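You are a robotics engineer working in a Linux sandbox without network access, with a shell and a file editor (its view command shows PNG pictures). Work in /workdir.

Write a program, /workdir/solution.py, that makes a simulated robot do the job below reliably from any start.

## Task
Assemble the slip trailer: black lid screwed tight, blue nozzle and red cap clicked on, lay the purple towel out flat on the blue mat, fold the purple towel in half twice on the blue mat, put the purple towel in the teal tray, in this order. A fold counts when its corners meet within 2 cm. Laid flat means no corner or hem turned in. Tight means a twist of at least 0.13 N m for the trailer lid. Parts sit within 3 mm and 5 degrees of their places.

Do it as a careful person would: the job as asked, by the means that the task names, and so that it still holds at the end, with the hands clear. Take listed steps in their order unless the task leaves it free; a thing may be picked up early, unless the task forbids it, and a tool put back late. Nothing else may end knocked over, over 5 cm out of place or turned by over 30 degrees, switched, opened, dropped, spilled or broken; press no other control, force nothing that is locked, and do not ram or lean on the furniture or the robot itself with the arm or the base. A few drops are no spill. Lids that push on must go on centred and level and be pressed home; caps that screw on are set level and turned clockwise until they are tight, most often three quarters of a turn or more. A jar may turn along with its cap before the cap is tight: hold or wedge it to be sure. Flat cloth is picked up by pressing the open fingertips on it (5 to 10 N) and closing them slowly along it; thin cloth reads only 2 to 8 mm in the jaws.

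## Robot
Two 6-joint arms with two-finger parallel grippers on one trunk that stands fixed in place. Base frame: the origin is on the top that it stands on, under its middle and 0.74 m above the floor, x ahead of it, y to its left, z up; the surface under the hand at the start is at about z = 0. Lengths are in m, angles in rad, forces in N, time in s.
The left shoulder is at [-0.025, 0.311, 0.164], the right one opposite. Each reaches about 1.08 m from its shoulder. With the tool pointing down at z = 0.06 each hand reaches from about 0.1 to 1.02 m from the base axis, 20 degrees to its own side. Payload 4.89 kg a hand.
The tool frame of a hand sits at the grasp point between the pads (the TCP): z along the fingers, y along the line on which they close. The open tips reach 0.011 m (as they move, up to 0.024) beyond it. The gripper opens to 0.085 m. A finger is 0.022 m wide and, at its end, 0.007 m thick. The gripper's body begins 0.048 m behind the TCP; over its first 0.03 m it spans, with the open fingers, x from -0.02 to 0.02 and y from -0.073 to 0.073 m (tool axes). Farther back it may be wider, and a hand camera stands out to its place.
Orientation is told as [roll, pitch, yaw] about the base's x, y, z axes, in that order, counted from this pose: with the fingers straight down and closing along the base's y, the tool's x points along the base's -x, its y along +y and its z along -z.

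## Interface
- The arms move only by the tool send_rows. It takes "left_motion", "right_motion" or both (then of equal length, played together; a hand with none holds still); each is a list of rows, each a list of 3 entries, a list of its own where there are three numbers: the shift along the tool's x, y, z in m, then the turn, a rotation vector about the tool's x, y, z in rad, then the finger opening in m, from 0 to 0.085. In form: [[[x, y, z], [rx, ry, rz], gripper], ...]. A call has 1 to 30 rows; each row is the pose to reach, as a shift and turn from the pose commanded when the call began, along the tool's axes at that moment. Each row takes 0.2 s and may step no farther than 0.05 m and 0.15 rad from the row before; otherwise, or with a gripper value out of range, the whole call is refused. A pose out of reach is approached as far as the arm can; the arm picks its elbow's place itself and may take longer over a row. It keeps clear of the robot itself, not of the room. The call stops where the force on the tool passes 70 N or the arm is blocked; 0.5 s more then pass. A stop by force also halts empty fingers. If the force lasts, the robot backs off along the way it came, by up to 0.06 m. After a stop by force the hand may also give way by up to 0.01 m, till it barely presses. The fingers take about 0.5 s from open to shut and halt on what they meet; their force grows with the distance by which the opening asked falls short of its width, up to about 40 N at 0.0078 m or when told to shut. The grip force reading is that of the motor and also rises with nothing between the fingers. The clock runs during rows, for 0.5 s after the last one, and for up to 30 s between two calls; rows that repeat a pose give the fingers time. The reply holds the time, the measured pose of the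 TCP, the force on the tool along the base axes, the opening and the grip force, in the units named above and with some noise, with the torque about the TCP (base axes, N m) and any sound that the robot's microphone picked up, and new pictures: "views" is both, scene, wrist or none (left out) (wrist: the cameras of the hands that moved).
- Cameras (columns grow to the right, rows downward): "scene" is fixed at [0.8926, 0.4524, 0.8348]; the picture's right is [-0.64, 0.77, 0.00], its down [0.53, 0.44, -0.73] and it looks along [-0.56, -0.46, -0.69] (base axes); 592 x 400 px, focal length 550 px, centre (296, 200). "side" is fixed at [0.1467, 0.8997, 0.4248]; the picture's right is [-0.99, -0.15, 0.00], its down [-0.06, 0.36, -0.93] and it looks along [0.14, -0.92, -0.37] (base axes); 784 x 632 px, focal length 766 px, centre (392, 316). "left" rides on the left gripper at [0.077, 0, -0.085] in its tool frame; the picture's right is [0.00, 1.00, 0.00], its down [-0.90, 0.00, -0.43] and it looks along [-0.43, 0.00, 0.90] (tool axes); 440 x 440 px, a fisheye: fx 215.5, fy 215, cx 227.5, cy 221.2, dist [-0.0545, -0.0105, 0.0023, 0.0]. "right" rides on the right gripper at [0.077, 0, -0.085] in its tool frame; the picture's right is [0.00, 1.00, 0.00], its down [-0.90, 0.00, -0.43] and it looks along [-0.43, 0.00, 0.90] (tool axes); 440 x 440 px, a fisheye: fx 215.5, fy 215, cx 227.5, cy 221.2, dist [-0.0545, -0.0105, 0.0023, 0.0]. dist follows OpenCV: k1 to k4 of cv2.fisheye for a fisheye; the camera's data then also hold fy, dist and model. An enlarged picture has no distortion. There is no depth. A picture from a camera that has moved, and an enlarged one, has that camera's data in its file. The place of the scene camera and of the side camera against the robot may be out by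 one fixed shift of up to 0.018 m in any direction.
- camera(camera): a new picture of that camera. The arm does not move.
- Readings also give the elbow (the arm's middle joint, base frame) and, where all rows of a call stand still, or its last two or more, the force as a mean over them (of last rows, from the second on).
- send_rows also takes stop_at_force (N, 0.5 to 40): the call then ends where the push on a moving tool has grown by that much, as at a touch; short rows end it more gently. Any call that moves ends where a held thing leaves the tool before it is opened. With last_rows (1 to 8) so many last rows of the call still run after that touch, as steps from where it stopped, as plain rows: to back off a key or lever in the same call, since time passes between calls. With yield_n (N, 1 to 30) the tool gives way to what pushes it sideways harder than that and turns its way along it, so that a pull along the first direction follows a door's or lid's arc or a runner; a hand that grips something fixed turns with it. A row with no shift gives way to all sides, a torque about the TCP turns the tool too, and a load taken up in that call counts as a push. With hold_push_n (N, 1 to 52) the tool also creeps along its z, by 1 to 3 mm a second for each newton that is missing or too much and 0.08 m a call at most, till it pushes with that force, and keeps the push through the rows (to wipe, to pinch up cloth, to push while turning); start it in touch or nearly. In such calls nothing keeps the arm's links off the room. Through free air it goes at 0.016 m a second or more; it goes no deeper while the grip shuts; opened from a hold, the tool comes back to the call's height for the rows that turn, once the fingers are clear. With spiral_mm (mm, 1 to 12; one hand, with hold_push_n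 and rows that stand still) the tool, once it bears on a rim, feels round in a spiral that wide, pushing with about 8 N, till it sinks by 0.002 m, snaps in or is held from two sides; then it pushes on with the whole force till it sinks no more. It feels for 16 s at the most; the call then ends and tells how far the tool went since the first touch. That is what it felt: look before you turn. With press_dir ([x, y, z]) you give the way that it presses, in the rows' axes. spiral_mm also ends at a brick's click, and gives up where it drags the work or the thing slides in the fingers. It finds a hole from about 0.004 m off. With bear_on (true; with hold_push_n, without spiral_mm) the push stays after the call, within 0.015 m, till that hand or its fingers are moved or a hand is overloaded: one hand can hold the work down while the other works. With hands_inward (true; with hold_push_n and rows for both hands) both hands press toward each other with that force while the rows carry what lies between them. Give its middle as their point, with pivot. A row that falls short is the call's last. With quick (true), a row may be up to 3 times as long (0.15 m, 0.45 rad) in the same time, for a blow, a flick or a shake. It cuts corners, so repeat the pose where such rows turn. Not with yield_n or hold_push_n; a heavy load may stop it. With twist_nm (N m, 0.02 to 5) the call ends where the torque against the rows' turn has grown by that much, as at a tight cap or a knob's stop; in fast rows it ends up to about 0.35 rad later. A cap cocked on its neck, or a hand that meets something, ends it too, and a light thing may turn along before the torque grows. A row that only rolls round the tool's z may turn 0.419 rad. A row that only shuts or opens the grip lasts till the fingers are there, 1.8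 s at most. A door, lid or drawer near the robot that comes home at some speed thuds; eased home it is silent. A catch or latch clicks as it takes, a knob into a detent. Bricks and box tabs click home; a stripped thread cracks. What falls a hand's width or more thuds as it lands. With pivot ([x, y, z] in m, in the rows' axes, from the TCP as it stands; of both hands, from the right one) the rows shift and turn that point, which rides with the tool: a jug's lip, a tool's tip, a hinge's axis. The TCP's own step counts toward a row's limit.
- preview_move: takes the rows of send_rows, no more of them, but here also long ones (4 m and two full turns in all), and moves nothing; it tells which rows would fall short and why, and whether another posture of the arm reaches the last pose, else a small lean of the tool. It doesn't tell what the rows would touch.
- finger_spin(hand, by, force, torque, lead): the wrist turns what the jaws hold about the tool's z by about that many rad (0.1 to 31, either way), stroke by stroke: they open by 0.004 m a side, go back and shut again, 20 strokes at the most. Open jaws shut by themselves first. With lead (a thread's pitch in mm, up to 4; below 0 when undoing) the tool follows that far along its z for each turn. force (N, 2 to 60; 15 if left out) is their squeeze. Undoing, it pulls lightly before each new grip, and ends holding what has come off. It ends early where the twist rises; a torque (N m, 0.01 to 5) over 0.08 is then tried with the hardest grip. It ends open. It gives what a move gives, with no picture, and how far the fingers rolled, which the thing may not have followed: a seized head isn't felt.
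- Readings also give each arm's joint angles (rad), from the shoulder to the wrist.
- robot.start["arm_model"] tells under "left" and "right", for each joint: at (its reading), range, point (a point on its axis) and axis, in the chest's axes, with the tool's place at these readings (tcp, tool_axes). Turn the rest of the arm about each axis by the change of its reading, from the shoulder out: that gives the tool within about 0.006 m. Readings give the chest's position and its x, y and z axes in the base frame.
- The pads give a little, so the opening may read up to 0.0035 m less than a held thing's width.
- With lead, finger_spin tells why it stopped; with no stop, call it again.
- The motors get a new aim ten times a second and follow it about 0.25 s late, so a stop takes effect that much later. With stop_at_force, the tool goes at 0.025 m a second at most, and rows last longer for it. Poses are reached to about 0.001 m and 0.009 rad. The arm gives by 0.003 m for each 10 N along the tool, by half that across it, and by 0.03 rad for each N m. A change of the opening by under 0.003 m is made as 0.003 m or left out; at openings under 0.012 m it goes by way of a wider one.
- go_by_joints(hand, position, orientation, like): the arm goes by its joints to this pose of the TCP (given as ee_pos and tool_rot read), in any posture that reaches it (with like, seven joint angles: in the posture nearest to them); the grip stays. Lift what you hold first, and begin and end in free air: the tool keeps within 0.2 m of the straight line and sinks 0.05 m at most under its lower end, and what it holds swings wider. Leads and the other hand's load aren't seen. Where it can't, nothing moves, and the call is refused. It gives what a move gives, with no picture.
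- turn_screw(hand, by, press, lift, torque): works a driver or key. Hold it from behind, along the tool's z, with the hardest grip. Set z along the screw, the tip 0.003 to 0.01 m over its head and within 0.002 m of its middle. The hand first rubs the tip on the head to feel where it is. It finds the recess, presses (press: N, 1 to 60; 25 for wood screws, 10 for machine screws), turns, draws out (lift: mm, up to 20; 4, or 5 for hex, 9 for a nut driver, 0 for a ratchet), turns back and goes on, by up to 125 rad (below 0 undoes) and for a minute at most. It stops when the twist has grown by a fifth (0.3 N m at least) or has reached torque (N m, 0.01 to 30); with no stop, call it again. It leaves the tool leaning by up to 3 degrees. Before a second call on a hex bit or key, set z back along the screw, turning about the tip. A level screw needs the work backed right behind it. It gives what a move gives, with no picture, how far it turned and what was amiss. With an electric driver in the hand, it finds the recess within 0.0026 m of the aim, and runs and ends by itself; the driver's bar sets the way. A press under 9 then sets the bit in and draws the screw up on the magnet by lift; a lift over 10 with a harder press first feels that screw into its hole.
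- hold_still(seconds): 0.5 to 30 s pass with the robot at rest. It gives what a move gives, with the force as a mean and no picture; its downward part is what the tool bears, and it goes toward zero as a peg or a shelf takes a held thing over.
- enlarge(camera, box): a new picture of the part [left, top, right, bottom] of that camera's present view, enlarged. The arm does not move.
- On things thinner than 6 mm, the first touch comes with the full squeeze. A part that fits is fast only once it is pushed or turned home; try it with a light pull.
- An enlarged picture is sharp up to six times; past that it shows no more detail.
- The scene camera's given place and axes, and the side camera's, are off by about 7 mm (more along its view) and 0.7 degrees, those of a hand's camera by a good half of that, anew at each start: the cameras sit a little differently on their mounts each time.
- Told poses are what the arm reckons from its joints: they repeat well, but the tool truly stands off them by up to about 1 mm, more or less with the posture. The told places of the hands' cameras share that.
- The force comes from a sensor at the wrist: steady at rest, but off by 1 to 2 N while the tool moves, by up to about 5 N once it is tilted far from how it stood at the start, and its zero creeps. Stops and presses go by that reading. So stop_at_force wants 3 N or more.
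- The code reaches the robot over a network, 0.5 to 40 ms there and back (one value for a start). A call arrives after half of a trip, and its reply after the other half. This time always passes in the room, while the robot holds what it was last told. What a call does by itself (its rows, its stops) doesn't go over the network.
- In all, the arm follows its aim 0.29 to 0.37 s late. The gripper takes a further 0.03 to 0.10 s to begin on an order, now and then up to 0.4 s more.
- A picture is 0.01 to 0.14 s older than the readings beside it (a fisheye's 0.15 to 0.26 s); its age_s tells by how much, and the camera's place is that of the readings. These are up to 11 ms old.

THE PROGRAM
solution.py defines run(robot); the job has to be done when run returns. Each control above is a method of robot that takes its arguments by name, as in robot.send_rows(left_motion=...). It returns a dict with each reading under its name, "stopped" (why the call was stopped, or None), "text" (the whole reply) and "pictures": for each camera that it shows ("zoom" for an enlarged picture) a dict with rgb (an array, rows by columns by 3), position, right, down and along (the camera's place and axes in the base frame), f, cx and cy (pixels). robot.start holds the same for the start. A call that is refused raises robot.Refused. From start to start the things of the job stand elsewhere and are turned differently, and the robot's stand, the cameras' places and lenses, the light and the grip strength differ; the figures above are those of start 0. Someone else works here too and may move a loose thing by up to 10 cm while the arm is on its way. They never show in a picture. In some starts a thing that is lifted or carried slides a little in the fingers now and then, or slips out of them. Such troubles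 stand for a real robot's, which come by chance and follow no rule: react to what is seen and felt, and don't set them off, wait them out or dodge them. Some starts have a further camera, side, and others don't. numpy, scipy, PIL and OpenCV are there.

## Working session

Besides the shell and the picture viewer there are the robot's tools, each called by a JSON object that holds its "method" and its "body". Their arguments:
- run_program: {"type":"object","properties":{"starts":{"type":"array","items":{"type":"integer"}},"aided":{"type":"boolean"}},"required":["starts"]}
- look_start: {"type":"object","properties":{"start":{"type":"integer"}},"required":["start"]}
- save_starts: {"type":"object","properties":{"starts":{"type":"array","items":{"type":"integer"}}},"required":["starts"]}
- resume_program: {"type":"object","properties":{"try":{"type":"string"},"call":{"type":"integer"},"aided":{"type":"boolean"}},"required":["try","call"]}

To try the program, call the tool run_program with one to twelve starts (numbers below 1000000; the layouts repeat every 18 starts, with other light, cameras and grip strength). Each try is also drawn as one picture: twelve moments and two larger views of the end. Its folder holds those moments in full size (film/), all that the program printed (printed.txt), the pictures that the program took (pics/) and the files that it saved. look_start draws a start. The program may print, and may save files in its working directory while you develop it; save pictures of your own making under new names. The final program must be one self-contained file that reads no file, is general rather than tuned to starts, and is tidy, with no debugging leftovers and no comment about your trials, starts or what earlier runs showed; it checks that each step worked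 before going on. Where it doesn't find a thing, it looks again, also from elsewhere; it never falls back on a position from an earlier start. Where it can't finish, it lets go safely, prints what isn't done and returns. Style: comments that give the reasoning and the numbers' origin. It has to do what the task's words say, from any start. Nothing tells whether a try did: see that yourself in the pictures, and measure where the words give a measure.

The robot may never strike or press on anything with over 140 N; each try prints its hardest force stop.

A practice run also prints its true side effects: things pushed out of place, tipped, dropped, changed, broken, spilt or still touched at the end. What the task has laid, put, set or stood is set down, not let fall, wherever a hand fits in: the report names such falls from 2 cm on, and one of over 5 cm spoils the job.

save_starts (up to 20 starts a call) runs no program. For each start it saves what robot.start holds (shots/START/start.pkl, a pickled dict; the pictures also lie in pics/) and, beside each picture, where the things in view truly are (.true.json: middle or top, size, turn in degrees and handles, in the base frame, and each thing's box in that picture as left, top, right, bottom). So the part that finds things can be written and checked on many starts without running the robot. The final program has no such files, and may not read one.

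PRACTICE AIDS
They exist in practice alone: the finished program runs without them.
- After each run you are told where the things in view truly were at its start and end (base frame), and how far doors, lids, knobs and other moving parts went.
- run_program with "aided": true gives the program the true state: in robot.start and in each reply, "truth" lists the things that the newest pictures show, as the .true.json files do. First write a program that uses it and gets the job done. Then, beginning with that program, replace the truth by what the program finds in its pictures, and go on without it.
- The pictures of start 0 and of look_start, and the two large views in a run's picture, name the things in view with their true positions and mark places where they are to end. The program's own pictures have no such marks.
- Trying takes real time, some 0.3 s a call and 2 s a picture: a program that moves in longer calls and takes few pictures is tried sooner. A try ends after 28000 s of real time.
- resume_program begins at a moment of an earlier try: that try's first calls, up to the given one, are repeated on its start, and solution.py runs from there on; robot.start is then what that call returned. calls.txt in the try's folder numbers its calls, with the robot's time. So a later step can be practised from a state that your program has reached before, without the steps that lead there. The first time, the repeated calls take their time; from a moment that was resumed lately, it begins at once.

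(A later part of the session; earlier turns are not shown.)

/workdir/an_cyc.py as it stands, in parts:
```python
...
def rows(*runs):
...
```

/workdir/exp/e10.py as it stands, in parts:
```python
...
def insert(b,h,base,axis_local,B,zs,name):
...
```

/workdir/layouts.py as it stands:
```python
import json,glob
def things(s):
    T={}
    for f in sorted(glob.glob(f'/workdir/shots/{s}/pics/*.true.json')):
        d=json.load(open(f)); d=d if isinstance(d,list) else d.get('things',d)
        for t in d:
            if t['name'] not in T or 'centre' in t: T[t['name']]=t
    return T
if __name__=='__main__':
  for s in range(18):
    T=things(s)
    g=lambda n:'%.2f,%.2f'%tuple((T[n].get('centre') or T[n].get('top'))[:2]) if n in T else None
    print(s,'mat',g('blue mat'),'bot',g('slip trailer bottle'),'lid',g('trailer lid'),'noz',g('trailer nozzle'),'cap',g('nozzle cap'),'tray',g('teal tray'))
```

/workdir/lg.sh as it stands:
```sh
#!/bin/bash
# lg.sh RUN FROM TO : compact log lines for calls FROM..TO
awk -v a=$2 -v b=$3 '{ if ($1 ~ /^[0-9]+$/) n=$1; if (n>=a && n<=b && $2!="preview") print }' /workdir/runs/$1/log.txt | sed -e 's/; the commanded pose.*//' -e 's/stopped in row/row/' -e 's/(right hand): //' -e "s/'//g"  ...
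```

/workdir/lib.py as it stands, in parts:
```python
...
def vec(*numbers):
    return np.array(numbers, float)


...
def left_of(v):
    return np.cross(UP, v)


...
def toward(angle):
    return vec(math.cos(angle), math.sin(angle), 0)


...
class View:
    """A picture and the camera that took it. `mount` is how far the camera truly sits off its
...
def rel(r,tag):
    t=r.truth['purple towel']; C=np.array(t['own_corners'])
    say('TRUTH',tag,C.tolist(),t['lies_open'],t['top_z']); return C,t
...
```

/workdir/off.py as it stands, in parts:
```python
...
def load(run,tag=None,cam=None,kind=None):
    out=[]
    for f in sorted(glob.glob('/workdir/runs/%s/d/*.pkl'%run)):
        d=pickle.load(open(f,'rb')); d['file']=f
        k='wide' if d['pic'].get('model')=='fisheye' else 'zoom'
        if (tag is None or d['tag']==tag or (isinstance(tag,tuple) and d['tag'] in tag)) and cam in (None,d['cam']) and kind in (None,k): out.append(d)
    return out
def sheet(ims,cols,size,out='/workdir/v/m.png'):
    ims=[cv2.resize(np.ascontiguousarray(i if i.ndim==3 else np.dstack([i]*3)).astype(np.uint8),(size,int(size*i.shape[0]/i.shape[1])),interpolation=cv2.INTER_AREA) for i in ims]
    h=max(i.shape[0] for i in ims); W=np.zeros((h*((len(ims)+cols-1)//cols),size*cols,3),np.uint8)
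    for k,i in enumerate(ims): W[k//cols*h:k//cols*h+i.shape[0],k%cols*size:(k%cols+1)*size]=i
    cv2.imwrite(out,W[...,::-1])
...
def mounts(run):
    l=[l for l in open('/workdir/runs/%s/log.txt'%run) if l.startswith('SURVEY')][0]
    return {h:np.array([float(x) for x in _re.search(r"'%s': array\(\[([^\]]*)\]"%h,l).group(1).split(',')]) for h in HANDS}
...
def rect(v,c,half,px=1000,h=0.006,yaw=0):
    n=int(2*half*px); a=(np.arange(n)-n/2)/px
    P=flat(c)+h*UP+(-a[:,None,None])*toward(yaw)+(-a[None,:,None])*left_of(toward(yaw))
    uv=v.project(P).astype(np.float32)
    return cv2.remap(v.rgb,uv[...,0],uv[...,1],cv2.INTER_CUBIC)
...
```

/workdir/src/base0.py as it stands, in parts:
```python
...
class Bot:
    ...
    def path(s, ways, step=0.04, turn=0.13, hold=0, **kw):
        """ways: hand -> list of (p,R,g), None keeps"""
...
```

{"method": "run_program", "body": {"starts": [0,1,2,3,4,12,13,14,15,16,17,8], "aided": true}}

```text
start 0: the program ran to its end; ended at 509 s after 245 calls; force stops 0; side effects: none; picture: runs/061_start0/film.png
truly, at the start (base frame, m): slip trailer bottle middle [0.543, -0.162, 0.042], turned 14.0 degrees; trailer lid middle [0.409, -0.198, 0.013], turned -108.0 degrees; trailer nozzle middle [0.233, -0.135, 0.007], turned -75.0 degrees; nozzle cap middle [0.278, -0.233, 0.008], turned 59.0 degrees; purple towel middle [0.3, 0.172, 0.021], its own corners [[0.219, 0.154, 0.003], [0.323, 0.248, 0.004], [0.432, 0.155, 0.003], [0.239, 0.075, 0.003]], 29% lying open; blue mat top [0.42, 0.125, 0.0], turned -90.0 degrees; teal tray top [0.489, -0.382, 0.004], turned -85.0 degrees; teal tray middle [0.489, -0.382, 0.02], turned 5.0 degrees
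truly, at the end (base frame, m): slip trailer bottle middle [0.543, -0.162, 0.042], turned 14.0 degrees; trailer lid middle [0.409, -0.198, 0.013], turned -108.0 degrees; trailer nozzle middle [0.233, -0.135, 0.007], turned -75.0 degrees; nozzle cap middle [0.278, -0.233, 0.008], turned 59.0 degrees; purple towel middle [0.425, 0.266, 0.014], its own corners [[0.397, 0.134, 0.011], [0.428, 0.087, 0.003], [0.41, 0.264, 0.003], [0.527, 0.322, 0.003]], 37% lying open; blue mat top [0.42, 0.125, 0.0], turned -90.0 degrees; teal tray top [0.489, -0.382, 0.004], turned -85.0 degrees; folded orange t-shirt middle [0.351, 0.55, 0.031], turned -89.0 degrees; folded orange t-shirt middle [0.35, 0.542, 0.01], turned -91.0 degrees; teal tray middle [0.489, -0.382, 0.02], turned 5.0 degrees; orange t-shirt middle [0.655, 0.575, 0.036], its own corners (two of the hem, then the upper outer ends) [[0.585, 0.573, 0.006], [0.646, 0.574, 0.006], [0.685, 0.479, 0.005], [0.598, 0.656, 0.009]], the middle of its top edge [0.74, 0.577, 0.007], 19% lying open; shirt basket middle [0.65, 0.57, 0.03], turned -90.0 degrees
truly, parts that move: clay scale tare button slides from 0 (shut) to 2 (open) mm: -0 at the start, -0 to -0 on the way, -0 at the end; tile press die tray slides from 0 (shut) to 115 (open) mm: 0 at the start, 0 to 0 on the way, 0 at the end
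VARIANT last {'n': 2, 'vary': {'twist': [0.06, 0.12, 0.18], 'kroll': [1.0, 1.2], 'fg': [0.04, 0.05]}}

start 1: the program ran to its end; ended at 636 s after 334 calls; force stops 0; side effects: none; picture: runs/061_start1/film.png
truly, at the start (base frame, m): slip trailer bottle middle [0.511, -0.189, 0.042], turned -31.0 degrees; trailer lid middle [0.213, -0.176, 0.013], turned -91.0 degrees; trailer nozzle middle [0.337, -0.222, 0.007], turned -31.0 degrees; nozzle cap middle [0.248, -0.225, 0.008], turned 94.0 degrees; purple towel middle [0.25, 0.172, 0.021], its own corners [[0.169, 0.154, 0.003], [0.273, 0.248, 0.004], [0.382, 0.155, 0.003], [0.189, 0.075, 0.003]], 29% lying open; blue mat top [0.37, 0.125, 0.0], turned -90.0 degrees; teal tray top [0.42, -0.414, 0.004], turned -75.0 degrees; teal tray middle [0.42, -0.414, 0.02], turned 15.0 degrees; round sponge middle [0.82, -0.46, 0.134]
truly, at the end (base frame, m): slip trailer bottle middle [0.511, -0.189, 0.042], turned -31.0 degrees; trailer lid middle [0.213, -0.176, 0.013], turned -91.0 degrees; trailer nozzle middle [0.337, -0.222, 0.007], turned -31.0 degrees; nozzle cap middle [0.248, -0.225, 0.008], turned 94.0 degrees; purple towel middle [0.54, -0.436, 0.032], its own corners [[0.61, -0.463, 0.031], [0.597, -0.42, 0.013], [0.6, -0.355, 0.034], [0.582, -0.367, 0.028]], 19% lying open; blue mat top [0.37, 0.125, 0.0], turned -90.0 degrees; round sponge middle [0.82, -0.46, 0.134]; clay pat middle [0.81, -0.35, 0.134], turned -81.0 degrees; clay pat middle [0.81, -0.275, 0.134], turned -79.0 degrees; tile press die tray middle [0.92, -0.662, 0.141], slid to 0.0 (shut 0.0, open 0.115); clay scale middle [1.0, -0.31, 0.129], turned 180.0 degrees; clay pat middle [0.81, -0.2, 0.134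], turned -79.0 degrees; clay scale tare button middle [0.945, -0.224, 0.139], slid to -0.0 (shut 0.0, open 0.002); folded orange t-shirt middle [0.301, 0.55, 0.031], turned -89.0 degrees; folded orange t-shirt middle [0.3, 0.542, 0.01], turned -91.0 degrees; teal tray middle [0.45, -0.411, 0.02], turned 16.0 degrees
truly, parts that move: clay scale tare button slides from 0 (shut) to 2 (open) mm: -0 at the start, -0 to -0 on the way, -0 at the end; tile press die tray slides from 0 (shut) to 115 (open) mm: 0 at the start, 0 to 0 on the way, 0 at the end
VARIANT last {'n': 2, 'vary': {'twist': [0.06, 0.12, 0.18], 'kroll': [1.0, 1.2], 'fg': [0.04, 0.05]}}

start 2: the program ran to its end; ended at 473 s after 237 calls; force stops 0; side effects: club towel is still touched; picture: runs/061_start2/film.png
truly, at the start (base frame, m): slip trailer bottle middle [0.579, -0.176, 0.042], turned -90.0 degrees; trailer lid middle [0.358, -0.207, 0.013], turned -66.0 degrees; trailer nozzle middle [0.222, -0.265, 0.007], turned 170.0 degrees; nozzle cap middle [0.487, -0.168, 0.008], turned 136.0 degrees; purple towel middle [0.3, 0.172, 0.021], its own corners [[0.219, 0.154, 0.003], [0.323, 0.248, 0.004], [0.432, 0.155, 0.003], [0.239, 0.074, 0.003]], 29% lying open; blue mat top [0.42, 0.125, 0.0], turned -90.0 degrees; teal tray top [0.451, -0.405, 0.004], turned -76.0 degrees; teal tray middle [0.451, -0.405, 0.02], turned 14.0 degrees
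truly, at the end (base frame, m): slip trailer bottle middle [0.579, -0.176, 0.042], turned -90.0 degrees; trailer lid middle [0.358, -0.207, 0.013], turned -66.0 degrees; trailer nozzle middle [0.222, -0.265, 0.007], turned 170.0 degrees; nozzle cap middle [0.487, -0.168, 0.008], turned 136.0 degrees; purple towel middle [0.435, 0.148, 0.018], its own corners [[0.446, 0.085, 0.003], [0.422, 0.37, 0.096], [0.429, 0.251, 0.004], [0.438, -0.093, 0.013]], 60% lying open; blue mat top [0.42, 0.125, 0.0], turned -90.0 degrees; teal tray top [0.451, -0.405, 0.004], turned -76.0 degrees; folded orange t-shirt middle [0.351, 0.55, 0.031], turned -89.0 degrees; folded orange t-shirt middle [0.35, 0.542, 0.01], turned -91.0 degrees; shirt basket middle [0.65, 0.57, 0.03], turned -90.0 degrees; orange t-shirt middle [0.655, 0.575, 0.036], its own corners (two of the hem, then the upper outer ends) [[0.585, 0.573, 0.006], [0.647, 0.574, 0.006], [0.685, 0.479, 0.005], [0.598, 0.655, 0.009]], the middle of its top edge [0.74, 0.577, 0.007], 19% lying open; teal tray middle [0.451, -0.405, 0.02], turned 14.0 degrees; clay pat middle [0.86, -0.2, 0.134], turned -79.0 degrees
truly, parts that move: clay scale tare button slides from 0 (shut) to 2 (open) mm: -0 at the start, -0 to -0 on the way, -0 at the end; tile press die tray slides from 0 (shut) to 115 (open) mm: 0 at the start, 0 to 0 on the way, 0 at the end
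VARIANT last {'n': 2, 'vary': {'twist': [0.06, 0.12, 0.18], 'kroll': [1.0, 1.2], 'fg': [0.04, 0.05]}}
~~~~~~~~~^^^^^^^^^^^^^^^^^^^^^^^^^^^^^^^^^^^^^^^^^^^^^^^^^^^^^^^^^^^^^^^^^^^^^^^^
                gap, seconds)
                ^^^^^^^^^^^^^
  File "solution.py", line 283, in follow
    raise Trouble(f"a move ended early ({stopped or 'out of reach'})")
<run_path>.Trouble: a move ended early (stopped in row 4 (right hand): the held thing left the tool; the commanded pose is now the measured one)

start 3: the program ran to its end; ended at 413 s after 211 calls; force stops 1, the hardest at 70 N; side effects: none; picture: runs/061_start3/film.png
truly, at the start (base frame, m): slip trailer bottle middle [0.501, -0.186, 0.042], turned -41.0 degrees; trailer lid middle [0.402, -0.205, 0.013], turned 78.0 degrees; trailer nozzle middle [0.348, -0.168, 0.007], turned 51.0 degrees; nozzle cap middle [0.301, -0.201, 0.008], turned -13.0 degrees; purple towel middle [0.3, 0.172, 0.021], its own corners [[0.219, 0.154, 0.003], [0.323, 0.248, 0.004], [0.432, 0.155, 0.003], [0.239, 0.074, 0.003]], 29% lying open; blue mat top [0.42, 0.125, 0.0], turned -90.0 degrees; teal tray top [0.417, -0.397, 0.004], turned -77.0 degrees; teal tray middle [0.417, -0.397, 0.02], turned 13.0 degrees; clay pat middle [0.86, -0.2, 0.134], turned -79.0 degrees; clay pat middle [0.86, -0.275, 0.134], turned -79.0 degrees
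truly, at the end (base frame, m): slip trailer bottle middle [0.501, -0.186, 0.042], turned -41.0 degrees; trailer lid middle [0.402, -0.205, 0.013], turned 78.0 degrees; trailer nozzle middle [0.348, -0.168, 0.007], turned 51.0 degrees; nozzle cap middle [0.301, -0.201, 0.008], turned -13.0 degrees; purple towel middle [0.374, 0.17, 0.025], its own corners [[0.401, 0.228, 0.003], [0.41, 0.226, 0.014], [0.404, 0.139, 0.065], [0.409, 0.087, 0.003]], 21% lying open; blue mat top [0.42, 0.125, 0.0], turned -90.0 degrees; teal tray top [0.417, -0.397, 0.004], turned -77.0 degrees; folded orange t-shirt middle [0.351, 0.55, 0.031], turned -89.0 degrees; teal tray middle [0.417, -0.397, 0.02], turned 13.0 degrees; folded orange t-shirt middle [0.35, 0.542, 0.01], turned -91.0 degrees; orange t-shirt middle [0.655, 0.575, 0.036], its own corners (two of the hem, then the upper outer ends) [[0.585, 0.573, 0.006], [0.647, 0.574, 0.006], [0.685, 0.479, 0.005], [0.598, 0.655, 0.009]], the middle of its top edge [0.74, 0.577, 0.007], 19% lying open; shirt basket middle [0.65, 0.57, 0.03], turned -90.0 degrees
truly, parts that move: clay scale tare button slides from 0 (shut) to 2 (open) mm: -0 at the start, -0 to -0 on the way, -0 at the end; tile press die tray slides from 0 (shut) to 115 (open) mm: 0 at the start, 0 to 0 on the way, 0 at the end
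VARIANT last {'n': 2, 'vary': {'twist': [0.06, 0.12, 0.18], 'kroll': [1.0, 1.2], 'fg': [0.04, 0.05]}}

start 4: the program ran to its end; ended at 678 s after 356 calls; force stops 0; side effects: none; picture: runs/061_start4/film.png
truly, at the start (base frame, m): slip trailer bottle middle [0.427, -0.225, 0.042], turned -122.0 degrees; trailer lid middle [0.155, -0.22, 0.013], turned -87.0 degrees; trailer nozzle middle [0.309, -0.23, 0.007], turned -28.0 degrees; nozzle cap middle [0.501, -0.227, 0.008], turned 64.0 degrees; purple towel middle [0.25, 0.122, 0.021], its own corners [[0.169, 0.104, 0.003], [0.273, 0.198, 0.004], [0.382, 0.105, 0.003], [0.189, 0.025, 0.003]], 29% lying open; blue mat top [0.37, 0.075, 0.0], turned -90.0 degrees; teal tray top [0.361, -0.447, 0.004], turned -101.0 degrees; teal tray middle [0.361, -0.447, 0.02], turned -11.0 degrees; clay pat middle [0.81, -0.25, 0.134], turned -79.0 degrees; clay pat middle [0.81, -0.325, 0.134], turned -79.0 degrees; clay pat middle [0.81, -0.4, 0.134], turned -81.0 degrees
truly, at the end (base frame, m): slip trailer bottle middle [0.427, -0.225, 0.042], turned -122.0 degrees; trailer lid middle [0.155, -0.22, 0.013], turned -87.0 degrees; trailer nozzle middle [0.309, -0.23, 0.007], turned -28.0 degrees; nozzle cap middle [0.501, -0.227, 0.008], turned 64.0 degrees; purple towel middle [0.333, -0.448, 0.016], its own corners [[0.425, -0.506, 0.026], [0.423, -0.526, 0.018], [0.422, -0.52, 0.012], [0.42, -0.514, 0.007]], 28% lying open; blue mat top [0.37, 0.075, 0.0], turned -90.0 degrees; teal tray top [0.361, -0.447, 0.004], turned -101.0 degrees; teal tray middle [0.361, -0.447, 0.02], turned -11.0 degrees; round sponge middle [0.82, -0.51, 0.134]; folded orange t-shirt middle [0.301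, 0.5, 0.031], turned -89.0 degrees; clay pat middle [0.81, -0.4, 0.134], turned -81.0 degrees; folded orange t-shirt middle [0.3, 0.492, 0.01], turned -91.0 degrees; clay pat middle [0.81, -0.325, 0.134], turned -79.0 degrees; orange t-shirt middle [0.605, 0.525, 0.036], its own corners (two of the hem, then the upper outer ends) [[0.535, 0.523, 0.006], [0.596, 0.524, 0.006], [0.635, 0.429, 0.005], [0.548, 0.606, 0.009]], the middle of its top edge [0.69, 0.527, 0.007], 19% lying open; shirt basket middle [0.6, 0.52, 0.03], turned -90.0 degrees; tile press die tray middle [0.92, -0.712, 0.141], slid to 0.0 (shut 0.0, open 0.115)
truly, parts that move: clay scale tare button slides from 0 (shut) to 2 (open) mm: -0 at the start, -0 to -0 on the way, -0 at the end; tile press die tray slides from 0 (shut) to 115 (open) mm: 0 at the start, 0 to 0 on the way, 0 at the end
VARIANT last {'n': 2, 'vary': {'twist': [0.06, 0.12, 0.18], 'kroll': [1.0, 1.2], 'fg': [0.04, 0.05]}}

start 12: the program ran to its end; ended at 630 s after 336 calls; force stops 0; side effects: none; picture: runs/061_start12/film.png
truly, at the start (base frame, m): slip trailer bottle middle [0.412, -0.202, 0.042], turned -40.0 degrees; trailer lid middle [0.564, -0.235, 0.013], turned -45.0 degrees; trailer nozzle middle [0.271, -0.261, 0.007], turned 71.0 degrees; nozzle cap middle [0.481, -0.23, 0.008], turned -109.0 degrees; purple towel middle [0.25, 0.122, 0.021], its own corners [[0.169, 0.104, 0.003], [0.273, 0.198, 0.004], [0.382, 0.105, 0.003], [0.189, 0.024, 0.003]], 29% lying open; blue mat top [0.37, 0.075, 0.0], turned -90.0 degrees; teal tray top [0.459, -0.417, 0.004], turned -92.0 degrees; teal tray middle [0.459, -0.417, 0.02], turned -2.0 degrees; round sponge middle [0.82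, -0.51, 0.134]; clay pat middle [0.81, -0.25, 0.134], turned -79.0 degrees; clay pat middle [0.81, -0.4, 0.134], turned -81.0 degrees; clay pat middle [0.81, -0.325, 0.134], turned -79.0 degrees
truly, at the end (base frame, m): slip trailer bottle middle [0.412, -0.202, 0.042], turned -40.0 degrees; trailer lid middle [0.564, -0.235, 0.013], turned -45.0 degrees; trailer nozzle middle [0.271, -0.261, 0.007], turned 71.0 degrees; nozzle cap middle [0.481, -0.23, 0.008], turned -109.0 degrees; purple towel middle [0.442, -0.421, 0.016], its own corners [[0.532, -0.463, 0.031], [0.542, -0.454, 0.021], [0.546, -0.489, 0.009], [0.545, -0.463, 0.007]], 29% lying open; blue mat top [0.37, 0.075, 0.0], turned -90.0 degrees; teal tray top [0.459, -0.417, 0.004], turned -92.0 degrees; round sponge middle [0.82, -0.51, 0.134]; clay pat middle [0.81, -0.4, 0.134], turned -81.0 degrees; clay pat middle [0.81, -0.325, 0.134], turned -79.0 degrees; teal tray middle [0.459, -0.417, 0.02], turned -2.0 degrees; clay pat middle [0.81, -0.25, 0.134], turned -79.0 degrees; tile press die tray middle [0.92, -0.712, 0.141], slid to 0.0 (shut 0.0, open 0.115); folded orange t-shirt middle [0.301, 0.5, 0.031], turned -89.0 degrees; folded orange t-shirt middle [0.3, 0.492, 0.01], turned -91.0 degrees; clay scale middle [1.0, -0.36, 0.129], turned 180.0 degrees
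truly, parts that move: clay scale tare button slides from 0 (shut) to 2 (open) mm: -0 at the start, -0 to -0 on the way, -0 at the end; tile press die tray slides from 0 (shut) to 115 (open) mm: 0 at the start, 0 to 0 on the way, 0 at the end
VARIANT last {'n': 2, 'vary': {'twist': [0.06, 0.12, 0.18], 'kroll': [1.0, 1.2], 'fg': [0.04, 0.05]}}

start 13: the program ran to its end; ended at 567 s after 262 calls; force stops 0; side effects: none; picture: runs/061_start13/film.png
truly, at the start (base frame, m): slip trailer bottle middle [0.547, -0.265, 0.042], turned -45.0 degrees; trailer lid middle [0.442, -0.273, 0.013], turned -2.0 degrees; trailer nozzle middle [0.277, -0.293, 0.007], turned -9.0 degrees; nozzle cap middle [0.166, -0.289, 0.008], turned -148.0 degrees; purple towel middle [0.25, 0.072, 0.021], its own corners [[0.169, 0.054, 0.003], [0.273, 0.148, 0.004], [0.382, 0.055, 0.003], [0.189, -0.025, 0.003]], 29% lying open; blue mat top [0.37, 0.025, 0.0], turned -90.0 degrees; teal tray top [0.312, -0.505, 0.004], turned -89.0 degrees; clay pat middle [0.81, -0.3, 0.134], turned -79.0 degrees; clay pat middle [0.81, -0.375, 0.134], turned -79.0 degrees; clay pat middle [0.81, -0.45, 0.134], turned -81.0 degrees; clay scale tare button middle [0.945, -0.324, 0.139], slid to -0.0 (shut 0.0, open 0.002); round sponge middle [0.82, -0.56, 0.134]; clay scale middle [1.0, -0.41, 0.129], turned 180.0 degrees
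truly, at the end (base frame, m): slip trailer bottle middle [0.547, -0.265, 0.042], turned -45.0 degrees; trailer lid middle [0.442, -0.273, 0.013], turned -2.0 degrees; trailer nozzle middle [0.277, -0.293, 0.007], turned -9.0 degrees; nozzle cap middle [0.166, -0.289, 0.008], turned -148.0 degrees; purple towel middle [0.414, 0.085, 0.009], its own corners [[0.386, 0.231, 0.003], [0.382, -0.146, 0.003], [0.365, -0.008, 0.004], [0.46, 0.307, 0.006]], 54% lying open; blue mat top [0.37, 0.025, 0.0], turned -90.0 degrees; teal tray top [0.312, -0.505, 0.004], turned -89.0 degrees; folded orange t-shirt middle [0.301, 0.45, 0.031], turned -89.0 degrees; teal tray middle [0.312, -0.505, 0.02], turned 1.0 degrees; folded orange t-shirt middle [0.3, 0.442, 0.01], turned -91.0 degrees; orange t-shirt middle [0.605, 0.475, 0.036], its own corners (two of the hem, then the upper outer ends) [[0.535, 0.473, 0.006], [0.596, 0.474, 0.006], [0.635, 0.379, 0.005], [0.548, 0.556, 0.009]], the middle of its top edge [0.69, 0.477, 0.007], 19% lying open; shirt basket middle [0.6, 0.47, 0.03], turned -90.0 degrees; clay pat middle [0.81, -0.45, 0.134], turned -81.0 degrees; round sponge middle [0.82, -0.56, 0.134]; clay pat middle [0.81, -0.375, 0.134], turned -79.0 degrees
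truly, parts that move: clay scale tare button slides from 0 (shut) to 2 (open) mm: -0 at the start, -0 to -0 on the way, -0 at the end
VARIANT last {'n': 2, 'vary': {'twist': [0.06, 0.12, 0.18], 'kroll': [1.0, 1.2], 'fg': [0.04, 0.05]}}

start 14: the program ran to its end; ended at 504 s after 241 calls; force stops 0; side effects: club towel is still touched; picture: runs/061_start14/film.png
truly, at the start (base frame, m): slip trailer bottle middle [0.384, -0.231, 0.042], turned -91.0 degrees; trailer lid middle [0.245, -0.283, 0.013], turned -71.0 degrees; trailer nozzle middle [0.182, -0.213, 0.007], turned -64.0 degrees; nozzle cap middle [0.114, -0.266, 0.008], turned 71.0 degrees; purple towel middle [0.25, 0.122, 0.021], its own corners [[0.169, 0.104, 0.003], [0.273, 0.198, 0.004], [0.382, 0.105, 0.003], [0.189, 0.025, 0.003]], 29% lying open; blue mat top [0.37, 0.075, 0.0], turned -90.0 degrees; teal tray top [0.409, -0.452, 0.004], turned -94.0 degrees; teal tray middle [0.409, -0.452, 0.02], turned -4.0 degrees; clay pat middle [0.81, -0.25, 0.134], turned -79.0 degrees; clay pat middle [0.81, -0.325, 0.134], turned -79.0 degrees; round sponge middle [0.82, -0.51, 0.134]
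truly, at the end (base frame, m): slip trailer bottle middle [0.384, -0.231, 0.042], turned -91.0 degrees; trailer lid middle [0.245, -0.283, 0.013], turned -71.0 degrees; trailer nozzle middle [0.182, -0.213, 0.007], turned -64.0 degrees; nozzle cap middle [0.114, -0.266, 0.008], turned 71.0 degrees; purple towel middle [0.404, 0.129, 0.018], its own corners [[0.378, 0.112, 0.003], [0.4, 0.345, 0.084], [0.369, 0.166, 0.003], [0.416, -0.107, 0.012]], 55% lying open; blue mat top [0.37, 0.075, 0.0], turned -90.0 degrees; teal tray top [0.409, -0.452, 0.004], turned -94.0 degrees; folded orange t-shirt middle [0.301, 0.5, 0.031], turned -89.0 degrees; folded orange t-shirt middle [0.3, 0.492, 0.01], turned -91.0 degrees; shirt basket middle [0.6, 0.52, 0.03], turned -90.0 degrees; orange t-shirt middle [0.605, 0.525, 0.036], its own corners (two of the hem, then the upper outer ends) [[0.535, 0.523, 0.006], [0.596, 0.524, 0.006], [0.635, 0.429, 0.005], [0.548, 0.606, 0.009]], the middle of its top edge [0.69, 0.527, 0.007], 19% lying open; teal tray middle [0.409, -0.452, 0.02], turned -4.0 degrees; clay pat middle [0.81, -0.25, 0.134], turned -79.0 degrees
truly, parts that move: clay scale tare button slides from 0 (shut) to 2 (open) mm: -0 at the start, -0 to -0 on the way, -0 at the end; tile press die tray slides from 0 (shut) to 115 (open) mm: 0 at the start, 0 to 0 on the way, 0 at the end
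VARIANT last {'n': 2, 'vary': {'twist': [0.06, 0.12, 0.18], 'kroll': [1.0, 1.2], 'fg': [0.04, 0.05]}}
~~~~~~~~~^^^^^^^^^^^^^^^^^^^^^^^^^^^^^^^^^^^^^^^^^^^^^^^^^^^^^^^^^^^^^^^^^^^^^^^^
                gap, seconds)
                ^^^^^^^^^^^^^
  File "solution.py", line 283, in follow
    raise Trouble(f"a move ended early ({stopped or 'out of reach'})")
<run_path>.Trouble: a move ended early (stopped in row 4 (right hand): the held thing left the tool; the commanded pose is now the measured one)

start 15: the program ran to its end; ended at 626 s after 334 calls; force stops 0; side effects: none; picture: runs/061_start15/film.png
truly, at the start (base frame, m): slip trailer bottle middle [0.119, -0.085, 0.042], turned -110.0 degrees; trailer lid middle [0.21, -0.16, 0.013], turned -161.0 degrees; trailer nozzle middle [0.499, -0.137, 0.007], turned -173.0 degrees; nozzle cap middle [0.309, -0.167, 0.008], turned 119.0 degrees; purple towel middle [0.25, 0.222, 0.021], its own corners [[0.169, 0.204, 0.003], [0.273, 0.298, 0.004], [0.382, 0.205, 0.003], [0.189, 0.125, 0.003]], 29% lying open; blue mat top [0.37, 0.175, 0.0], turned -90.0 degrees; teal tray top [0.315, -0.351, 0.004], turned -80.0 degrees; round sponge middle [0.82, -0.41, 0.134]; clay pat middle [0.81, -0.15, 0.134], turned -79.0 degrees; teal tray middle [0.315, -0.351, 0.02], turned 10.0 degrees; clay pat middle [0.81, -0.3, 0.134], turned -81.0 degrees; clay pat middle [0.81, -0.225, 0.134], turned -79.0 degrees; tile press die tray middle [0.92, -0.612, 0.141], slid to 0.0 (shut 0.0, open 0.115); word stamp middle [0.79, -0.81, 0.149], turned -175.0 degrees
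truly, at the end (base frame, m): slip trailer bottle middle [0.119, -0.085, 0.042], turned -110.0 degrees; trailer lid middle [0.21, -0.16, 0.013], turned -161.0 degrees; trailer nozzle middle [0.499, -0.137, 0.007], turned -173.0 degrees; nozzle cap middle [0.309, -0.167, 0.008], turned 119.0 degrees; purple towel middle [0.281, -0.355, 0.02], its own corners [[0.387, -0.395, 0.04], [0.372, -0.416, 0.03], [0.375, -0.408, 0.027], [0.367, -0.398, 0.018]], 27% lying open; blue mat top [0.37, 0.175, 0.0], turned -90.0 degrees; teal tray top [0.316, -0.352, 0.004], turned -80.0 degrees; teal tray middle [0.316, -0.352, 0.02], turned 10.0 degrees; round sponge middle [0.82, -0.41, 0.134]; folded orange t-shirt middle [0.301, 0.6, 0.031], turned -89.0 degrees; clay pat middle [0.81, -0.3, 0.134], turned -81.0 degrees; folded orange t-shirt middle [0.3, 0.592, 0.01], turned -91.0 degrees; clay pat middle [0.81, -0.225, 0.134], turned -79.0 degrees; orange t-shirt middle [0.605, 0.625, 0.036], its own corners (two of the hem, then the upper outer ends) [[0.535, 0.623, 0.006], [0.596, 0.624, 0.006], [0.635, 0.529, 0.005], [0.548, 0.706, 0.009]], the middle of its top edge [0.69, 0.627, 0.007], 19% lying open; shirt basket middle [0.6, 0.62, 0.03], turned -90.0 degrees; clay pat middle [0.81, -0.15, 0.134], turned -79.0 degrees
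truly, parts that move: tile press die tray slides from 0 (shut) to 115 (open) mm: 0 at the start, 0 to 0 on the way, 0 at the end; clay scale tare button slides from 0 (shut) to 2 (open) mm: -0 at the start, -0 to -0 on the way, -0 at the end
VARIANT last {'n': 2, 'vary': {'twist': [0.06, 0.12, 0.18], 'kroll': [1.0, 1.2], 'fg': [0.04, 0.05]}}

start 16: the program ran to its end; ended at 649 s after 333 calls; force stops 0; side effects: none; picture: runs/061_start16/film.png
truly, at the start (base frame, m): slip trailer bottle middle [0.53, -0.169, 0.042], turned 169.0 degrees; trailer lid middle [0.407, -0.199, 0.013], turned 144.0 degrees; trailer nozzle middle [0.257, -0.175, 0.007], turned -163.0 degrees; nozzle cap middle [0.475, -0.21, 0.008], turned -83.0 degrees; purple towel middle [0.3, 0.172, 0.021], its own corners [[0.219, 0.154, 0.003], [0.323, 0.248, 0.004], [0.432, 0.155, 0.003], [0.239, 0.074, 0.003]], 29% lying open; blue mat top [0.42, 0.125, 0.0], turned -90.0 degrees; teal tray top [0.33, -0.395, 0.004], turned -94.0 degrees; round sponge middle [0.87, -0.46, 0.134]; teal tray middle [0.33, -0.395, 0.02], turned -4.0 degrees; word stamp middle [0.84, -0.86, 0.149], turned -175.0 degrees; clay pat middle [0.86, -0.2, 0.134], turned -79.0 degrees; clay pat middle [0.86, -0.35, 0.134], turned -81.0 degrees
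truly, at the end (base frame, m): slip trailer bottle middle [0.53, -0.169, 0.042], turned 169.0 degrees; trailer lid middle [0.407, -0.199, 0.013], turned 144.0 degrees; trailer nozzle middle [0.257, -0.175, 0.007], turned -163.0 degrees; nozzle cap middle [0.475, -0.21, 0.008], turned -83.0 degrees; purple towel middle [0.311, -0.389, 0.016], its own corners [[0.409, -0.437, 0.021], [0.403, -0.469, 0.015], [0.401, -0.457, 0.01], [0.389, -0.464, 0.007]], 28% lying open; blue mat top [0.42, 0.125, 0.0], turned -90.0 degrees; teal tray top [0.33, -0.395, 0.004], turned -94.0 degrees; teal tray middle [0.33, -0.395, 0.02], turned -4.0 degrees; folded orange t-shirt middle [0.351, 0.55, 0.031], turned -89.0 degrees; folded orange t-shirt middle [0.35, 0.542, 0.01], turned -91.0 degrees; round sponge middle [0.87, -0.46, 0.134]; clay pat middle [0.86, -0.35, 0.134], turned -81.0 degrees; orange t-shirt middle [0.655, 0.575, 0.036], its own corners (two of the hem, then the upper outer ends) [[0.585, 0.573, 0.006], [0.647, 0.574, 0.006], [0.685, 0.479, 0.005], [0.598, 0.655, 0.009]], the middle of its top edge [0.74, 0.577, 0.007], 19% lying open; clay pat middle [0.86, -0.275, 0.134], turned -79.0 degrees; shirt basket middle [0.65, 0.57, 0.03], turned -90.0 degrees
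truly, parts that move: clay scale tare button slides from 0 (shut) to 2 (open) mm: -0 at the start, -0 to -0 on the way, -0 at the end
VARIANT last {'n': 2, 'vary': {'twist': [0.06, 0.12, 0.18], 'kroll': [1.0, 1.2], 'fg': [0.04, 0.05]}}

start 17: the program ran to its end; ended at 678 s after 351 calls; force stops 0; side effects: none; picture: runs/061_start17/film.png
truly, at the start (base frame, m): slip trailer bottle middle [0.583, -0.319, 0.042], turned 60.0 degrees; trailer lid middle [0.441, -0.272, 0.013], turned 137.0 degrees; trailer nozzle middle [0.352, -0.26, 0.007], turned 149.0 degrees; nozzle cap middle [0.321, -0.328, 0.008], turned -3.0 degrees; purple towel middle [0.3, 0.072, 0.021], its own corners [[0.219, 0.054, 0.003], [0.323, 0.148, 0.004], [0.432, 0.055, 0.003], [0.239, -0.025, 0.003]], 29% lying open; blue mat top [0.42, 0.025, 0.0], turned -90.0 degrees; teal tray top [0.369, -0.48, 0.004], turned -86.0 degrees; teal tray middle [0.369, -0.48, 0.02], turned 4.0 degrees
truly, at the end (base frame, m): slip trailer bottle middle [0.583, -0.319, 0.042], turned 60.0 degrees; trailer lid middle [0.441, -0.272, 0.013], turned 137.0 degrees; trailer nozzle middle [0.352, -0.26, 0.007], turned 149.0 degrees; nozzle cap middle [0.321, -0.328, 0.008], turned -3.0 degrees; purple towel middle [0.348, -0.476, 0.016], its own corners [[0.447, -0.525, 0.013], [0.447, -0.524, 0.007], [0.448, -0.522, 0.024], [0.444, -0.54, 0.011]], 28% lying open; blue mat top [0.42, 0.025, 0.0], turned -90.0 degrees; teal tray top [0.369, -0.48, 0.004], turned -86.0 degrees; teal tray middle [0.369, -0.48, 0.02], turned 4.0 degrees; round sponge middle [0.87, -0.56, 0.134]; clay pat middle [0.86, -0.45, 0.134], turned -81.0 degrees; folded orange t-shirt middle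 [0.351, 0.45, 0.031], turned -89.0 degrees; folded orange t-shirt middle [0.35, 0.442, 0.01], turned -91.0 degrees; clay pat middle [0.86, -0.375, 0.134], turned -79.0 degrees; clay pat middle [0.86, -0.3, 0.134], turned -79.0 degrees; orange t-shirt middle [0.655, 0.475, 0.036], its own corners (two of the hem, then the upper outer ends) [[0.585, 0.473, 0.006], [0.646, 0.474, 0.006], [0.685, 0.379, 0.005], [0.598, 0.556, 0.009]], the middle of its top edge [0.74, 0.477, 0.007], 19% lying open; shirt basket middle [0.65, 0.47, 0.03], turned -90.0 degrees
truly, parts that move: clay scale tare button slides from 0 (shut) to 2 (open) mm: -0 at the start, -0 to -0 on the way, -0 at the end
VARIANT {'n': 2, 'vary': {'twist': [0.06, 0.12, 0.18], 'kroll': [1.0, 1.2], 'fg': [0.04, 0.05]}}

start 8: the program ran to its end; ended at 470 s after 226 calls; force stops 0; side effects: none; picture: runs/061_start8/film.png
truly, at the start (base frame, m): slip trailer bottle middle [0.584, -0.116, 0.042], turned 92.0 degrees; trailer lid middle [0.16, -0.069, 0.013], turned 109.0 degrees; trailer nozzle middle [0.245, -0.153, 0.007], turned -60.0 degrees; nozzle cap middle [0.453, -0.114, 0.008], turned -153.0 degrees; purple towel middle [0.3, 0.222, 0.021], its own corners [[0.219, 0.204, 0.003], [0.323, 0.298, 0.004], [0.432, 0.205, 0.003], [0.239, 0.124, 0.003]], 29% lying open; blue mat top [0.42, 0.175, 0.0], turned -90.0 degrees; teal tray top [0.527, -0.344, 0.004], turned -116.0 degrees; teal tray middle [0.527, -0.344, 0.02], turned -26.0 degrees; clay pat middle [0.86, -0.15, 0.134], turned -79.0 degrees; round sponge middle [0.87, -0.41, 0.134]; clay pat middle [0.86, -0.3, 0.134], turned -81.0 degrees; clay pat middle [0.86, -0.225, 0.134], turned -79.0 degrees
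truly, at the end (base frame, m): slip trailer bottle middle [0.584, -0.116, 0.042], turned 92.0 degrees; trailer lid middle [0.16, -0.069, 0.013], turned 109.0 degrees; trailer nozzle middle [0.245, -0.153, 0.007], turned -60.0 degrees; nozzle cap middle [0.453, -0.114, 0.008], turned -153.0 degrees; purple towel middle [0.408, 0.289, 0.013], its own corners [[0.405, 0.138, 0.003], [0.341, 0.137, 0.005], [0.417, 0.385, 0.003], [0.426, 0.35, 0.003]], 38% lying open; blue mat top [0.42, 0.175, 0.0], turned -90.0 degrees; teal tray top [0.527, -0.344, 0.004], turned -116.0 degrees; folded orange t-shirt middle [0.351, 0.6, 0.031], turned -89.0 degrees; folded orange t-shirt middle [0.35, 0.592, 0.01], turned -91.0 degrees; teal tray middle [0.527, -0.344, 0.02], turned -26.0 degrees; orange t-shirt middle [0.655, 0.625, 0.036], its own corners (two of the hem, then the upper outer ends) [[0.585, 0.623, 0.006], [0.647, 0.624, 0.006], [0.685, 0.529, 0.005], [0.598, 0.705, 0.009]], the middle of its top edge [0.74, 0.627, 0.007], 19% lying open; shirt basket middle [0.65, 0.62, 0.03], turned -90.0 degrees
truly, parts that move: clay scale tare button slides from 0 (shut) to 2 (open) mm: -0 at the start, -0 to -0 on the way, -0 at the end; tile press die tray slides from 0 (shut) to 115 (open) mm: 0 at the start, 0 to 0 on the way, 0 at the end
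VARIANT last {'n': 2, 'vary': {'twist': [0.06, 0.12, 0.18], 'kroll': [1.0, 1.2], 'fg': [0.04, 0.05]}}
```

```bash
cd /workdir; python3 an_cyc.py 061 | cut -c1-170
```

```text
 0.0 0.12,1.0,0.04 t1 i0123 o0.99 k21 |g41,35 s16 ov28,33 |15,7,6/34,36,7=37 |12,0,-2/35,42,12=42 L135 
 0.1 0.12,1.0,0.05 t2 flat@241 a move ended early (stopped in row 5 (left hand): the held thing left the tool; the commanded pose is now the measured one)
 1.0 0.18,1.0,0.05 t1 i0123 o0.98 k16 |g44,44 s12 ov-5,-8 |12,14,1/-8,-7,-4=16 |7,10,-4/-1,0,3=15 L136 
 1.1 0.12,1.0,0.04 t1 i0123 o0.98 k15 |g44,44 s10 ov0,-2 |16,72,85/-2,-217,-181=229 |-7,55,100/20,1,2=108 L115 
 2.0 0.12,1.0,0.05 t1 i0123 o0.97 k16 |g40,40 s10 ov-3,3 |11,14,-4/4,3,4=18 |7,10,-8/2,4,5=18 L124 
 2.1 0.12,1.2,0.05 t2 flat@235 the right hand has no hold of the towel
 3.0 0.12,1.0,0.04 t1 i0123 o0.99 k24 |g48,36 s0 ov-4,25 |-2,17,0/26,26,26=31 |-12,8,-13/20,26,20=27 L160 
 3.1 0.18,1.2,0.04 t0 flat@205 a move ended early (stopped in row 9 (left hand): the force on the tool passed its limit at 70 N (the readings are from after the stop); th
 4.0 0.06,1.2,0.05 t1 i0123 o0.98 k13 |g46,46 s23 ov9,-1 |24,1,2/-1,3,-10=24 |19,-8,-6/1,8,1=28 L133 
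 4.1 0.12,1.0,0.04 t1 i0123 o0.97 k7 |g46,46 s9 ov6,4 |8,15,-2/5,3,-2=18 |6,11,-9/3,5,3=20 L133 
 8.0 0.18,1.0,0.05 t1 i0123 o0.97 k18 |g41,41 s25 ov25,25 |24,-5,-4/25,29,4=35 |22,-9,-10/25,28,9=36 L128 
 8.1 0.06,1.2,0.04 t1 flat@222 a move ended early (stopped in row 5 (left hand): the held thing left the tool; the commanded pose is now the measured one)
12.0 0.12,1.0,0.05 t1 i0123 o0.98 k18 |g45,38 s12 ov18,34 |10,10,-3/35,32,15=36 |5,7,-6/34,34,14=35 L176 
12.1 0.18,1.2,0.04 t1 i0123 o0.98 k12 |g45,45 s26 ov14,3 |26,-19,1/3,4,-11=45 |26,-9,0/2,-3,-13=35 L157 
13.0 0.18,1.2,0.05 t1 i0123 o0.99 k15 |g48,44 s6 ov6,21 |5,9,-7/21,17,14=22 |0,4,-16/18,18,16=23 L124 
13.1 0.12,1.0,0.05 t3 flat@255 a move ended early (stopped in row 4 (right hand): the held thing left the tool; the commanded pose is now the measured one)
14.0 0.12,1.0,0.05 t1 i0123 o0.98 k15 |g43,41 s10 ov-1,-1 |10,16,2/-1,-7,-5=17 |6,12,-7/-1,4,5=19 L127 
14.1 0.06,1.2,0.05 t2 flat@239 the right hand has no hold of the towel
15.0 0.18,1.2,0.04 t1 i0123 o0.98 k18 |g45,45 s12 ov-13,-8 |10,13,-5/-8,-11,-2=20 |10,15,-4/-5,-10,1=21 L135 
15.1 0.12,1.0,0.04 t1 i0123 o0.97 k15 |g45,45 s11 ov1,0 |11,16,-2/1,-1,-2=18 |11,19,0/6,2,20=26 L108 
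16.0 0.12,1.0,0.04 t1 i0123 o0.98 k18 |g44,44 s11 ov-7,-2 |9,16,-2/-1,-7,-5=18 |8,16,-6/-3,-5,-1=23 L124 
16.1 0.06,1.2,0.05 t1 i0123 o0.96 k-1 |g44,40 s-13 ov-6,30 |-15,1,-28/29,30,34=44 |-8,4,-28/11,14,18=34 L115 
17.0 0.06,1.0,0.05 t1 i0123 o0.99 k15 |g43,43 s9 ov-2,0 |8,14,-2/1,-4,-1=16 |4,9,-9/2,1,4=18 L137 
17.1 0.18,1.0,0.04 t2 i2301 o0.98 k11 |g43,43 s10 ov-7,-1 |9,25,10/-1,-16,-9=30 |1,16,-2/0,-4,1=18 L133 
```

```bash
cd /workdir && cat > /tmp/s5.py <<'E'
import sys; sys.path.insert(0,'/workdir')
from off import *
import an_cyc,re,ast
ims=[]
for R in an_cyc.rows(sys.argv[1]):
    if R['cycle']==0 or not R.get('err','').startswith('flat'): continue
    run=R['run']; hi=int(R['err'].split('@')[1].split()[0])
    ds=[d for d in load(run,kind='wide') if R['n0']<int(d['file'][-7:-4])<=hi][2:]
    L=R['log'].split('\n'); P=[]
    for k,l in enumerate(L):
        if l.startswith('PINCH'):
            m=[re.match(r'(\d+) ([lr]) t [\d.]+ (\[[^\]]*\]) (\[[^\]]*\])',x) for x in L[k-3:k]]; m=[x for x in m if x][-1]
            P.append((int(m.group(1)),np.array(ast.literal_eval(m.group(3))),ast.literal_eval(m.group(4))[2],re.findall(r'0\.\d+',l)[0]))
    for j,d in enumerate(ds):
        v=View(d['pic'],mounts(run)[d['cam']]); C=np.array(d['truth']['purple towel']['own_corners']); n=int(d['file'][-7:-4])
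        c=vec(.41,np.clip(C[:,1].mean(),0,.1),0); im=rect(v,c,0.26,700,0.01).copy(); px=lambda p:(int(182-(p-c)[1]*700),int(182-(p-c)[0]*700))
        for q in C: cv2.circle(im,px(q),3,(255,255,0),-1)
        nx=[p for p in P if p[0]>n][:1]; t=''
        for _,p,yaw,g in nx: cv2.line(im,px(p+.02*left_of(toward(yaw))),px(p-.02*left_of(toward(yaw))),(0,255,0),2); t=g
        cv2.putText(im,'%s %d %s'%(run[9:],n,t),(5,20),0,.7,(255,255,255),2); ims.append(im)
print(len(ims)); sheet(ims,6,250)
E
python3 /tmp/s5.py 061; ./lg.sh 061_start3 200 206 170;  ./lg.sh 061_start2 231 238 170
```

```text
16
200 l t 384.6 [.3223,.0114,.1431] [-.004,-.004,-1.86] F [-.1,-.4,.2] T [.08,-.03,.0] gap .04 .1 
201 l t 386.5 [.3224,.0116,.063] [-.004,-.004,-1.86] F [.0,-.1,-.1] T [.05,.0,.02] gap .04 .2 
202 l t 389.4 [.3226,.0117,.026] [-.004,-.004,-1.86] F [-.6,-.3,2.3] T [.11,.01,.0] gap .0404 .0 {stop_at_force: 3.0}
    >> ["row 12 (left hand): the force on the tool changed by as much as was asked
203 l t 393.1 [.3226,.011,.0267] [.004,.004,-1.861] F [-.4,-.3,1.0] T [.17,-.05,.0] gap .004 24.6 {hold_push_n: 10}
PINCH [(.004,24.6)]
204 l t 397.8 [.3619,.1603,.5155] [-.007,-.005,-1.515] F [.0,-.7,-1.2] T [.1,-.02,-.06] gap .004 25.2 
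205 l t 40.0 [.3659,.1454,.5148] [-.016,-.007,-1.258] F [3.4,.2,-.6] T [.08,-.02,-.08] gap .0036 24.7 
    >> [stops so far: 1,the hardest at 70 N,row 9 (left hand): the force on the tool passed its limit at 70 N (the readings are from after the stop)
TROUBLE a move ended early (row 9 (left hand): the force on the tool passed its limit at 70 N (the readings are from after the stop)
    >> [stops so far: 1,the hardest at 70 N]
231 r t 458.4 [.4349,-.069,.1997] [-.005,-.003,-1.368] F [-.3,-.3,.4] T [.04,-.07,-.01] gap .04 .1 
232 r t 459.4 [.4342,-.0682,.1175] [-.004,-.003,-1.37] F [-.1,-.8,.9] T [.12,-.01,-.02] gap .04 .1 
233 r t 461.2 [.435,-.0675,.0377] [-.002,-.002,-1.37] F [-.4,-.7,-.2] T [.08,-.02,.0] gap .04 .0 
234 r t 462.8 [.4353,-.0676,.0267] [-.002,-.002,-1.37] F [-.7,-1.3,3.0] T [.13,-.03,.0] gap .04 .4 {stop_at_force: 3.0}
    >> ["row 5 the force on the tool changed by as much as was asked
235 r t 47.6 [.4357,-.0676,.0278] [.004,.002,-1.368] F [-.3,.3,1.4] T [.14,-.01,-.02] gap .0015 5.1 {hold_push_n: 10}
PINCH [(.0015,5.1)]
TROUBLE the right hand has no hold of the towel
237 r t 472.8 [.4354,-.0676,.1126] [.002,-.002,-1.368] F [.0,-.2,-.7] T [.03,.01,-.03] gap .0003 .1 
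    >> [row 4 the held thing left the tool
```

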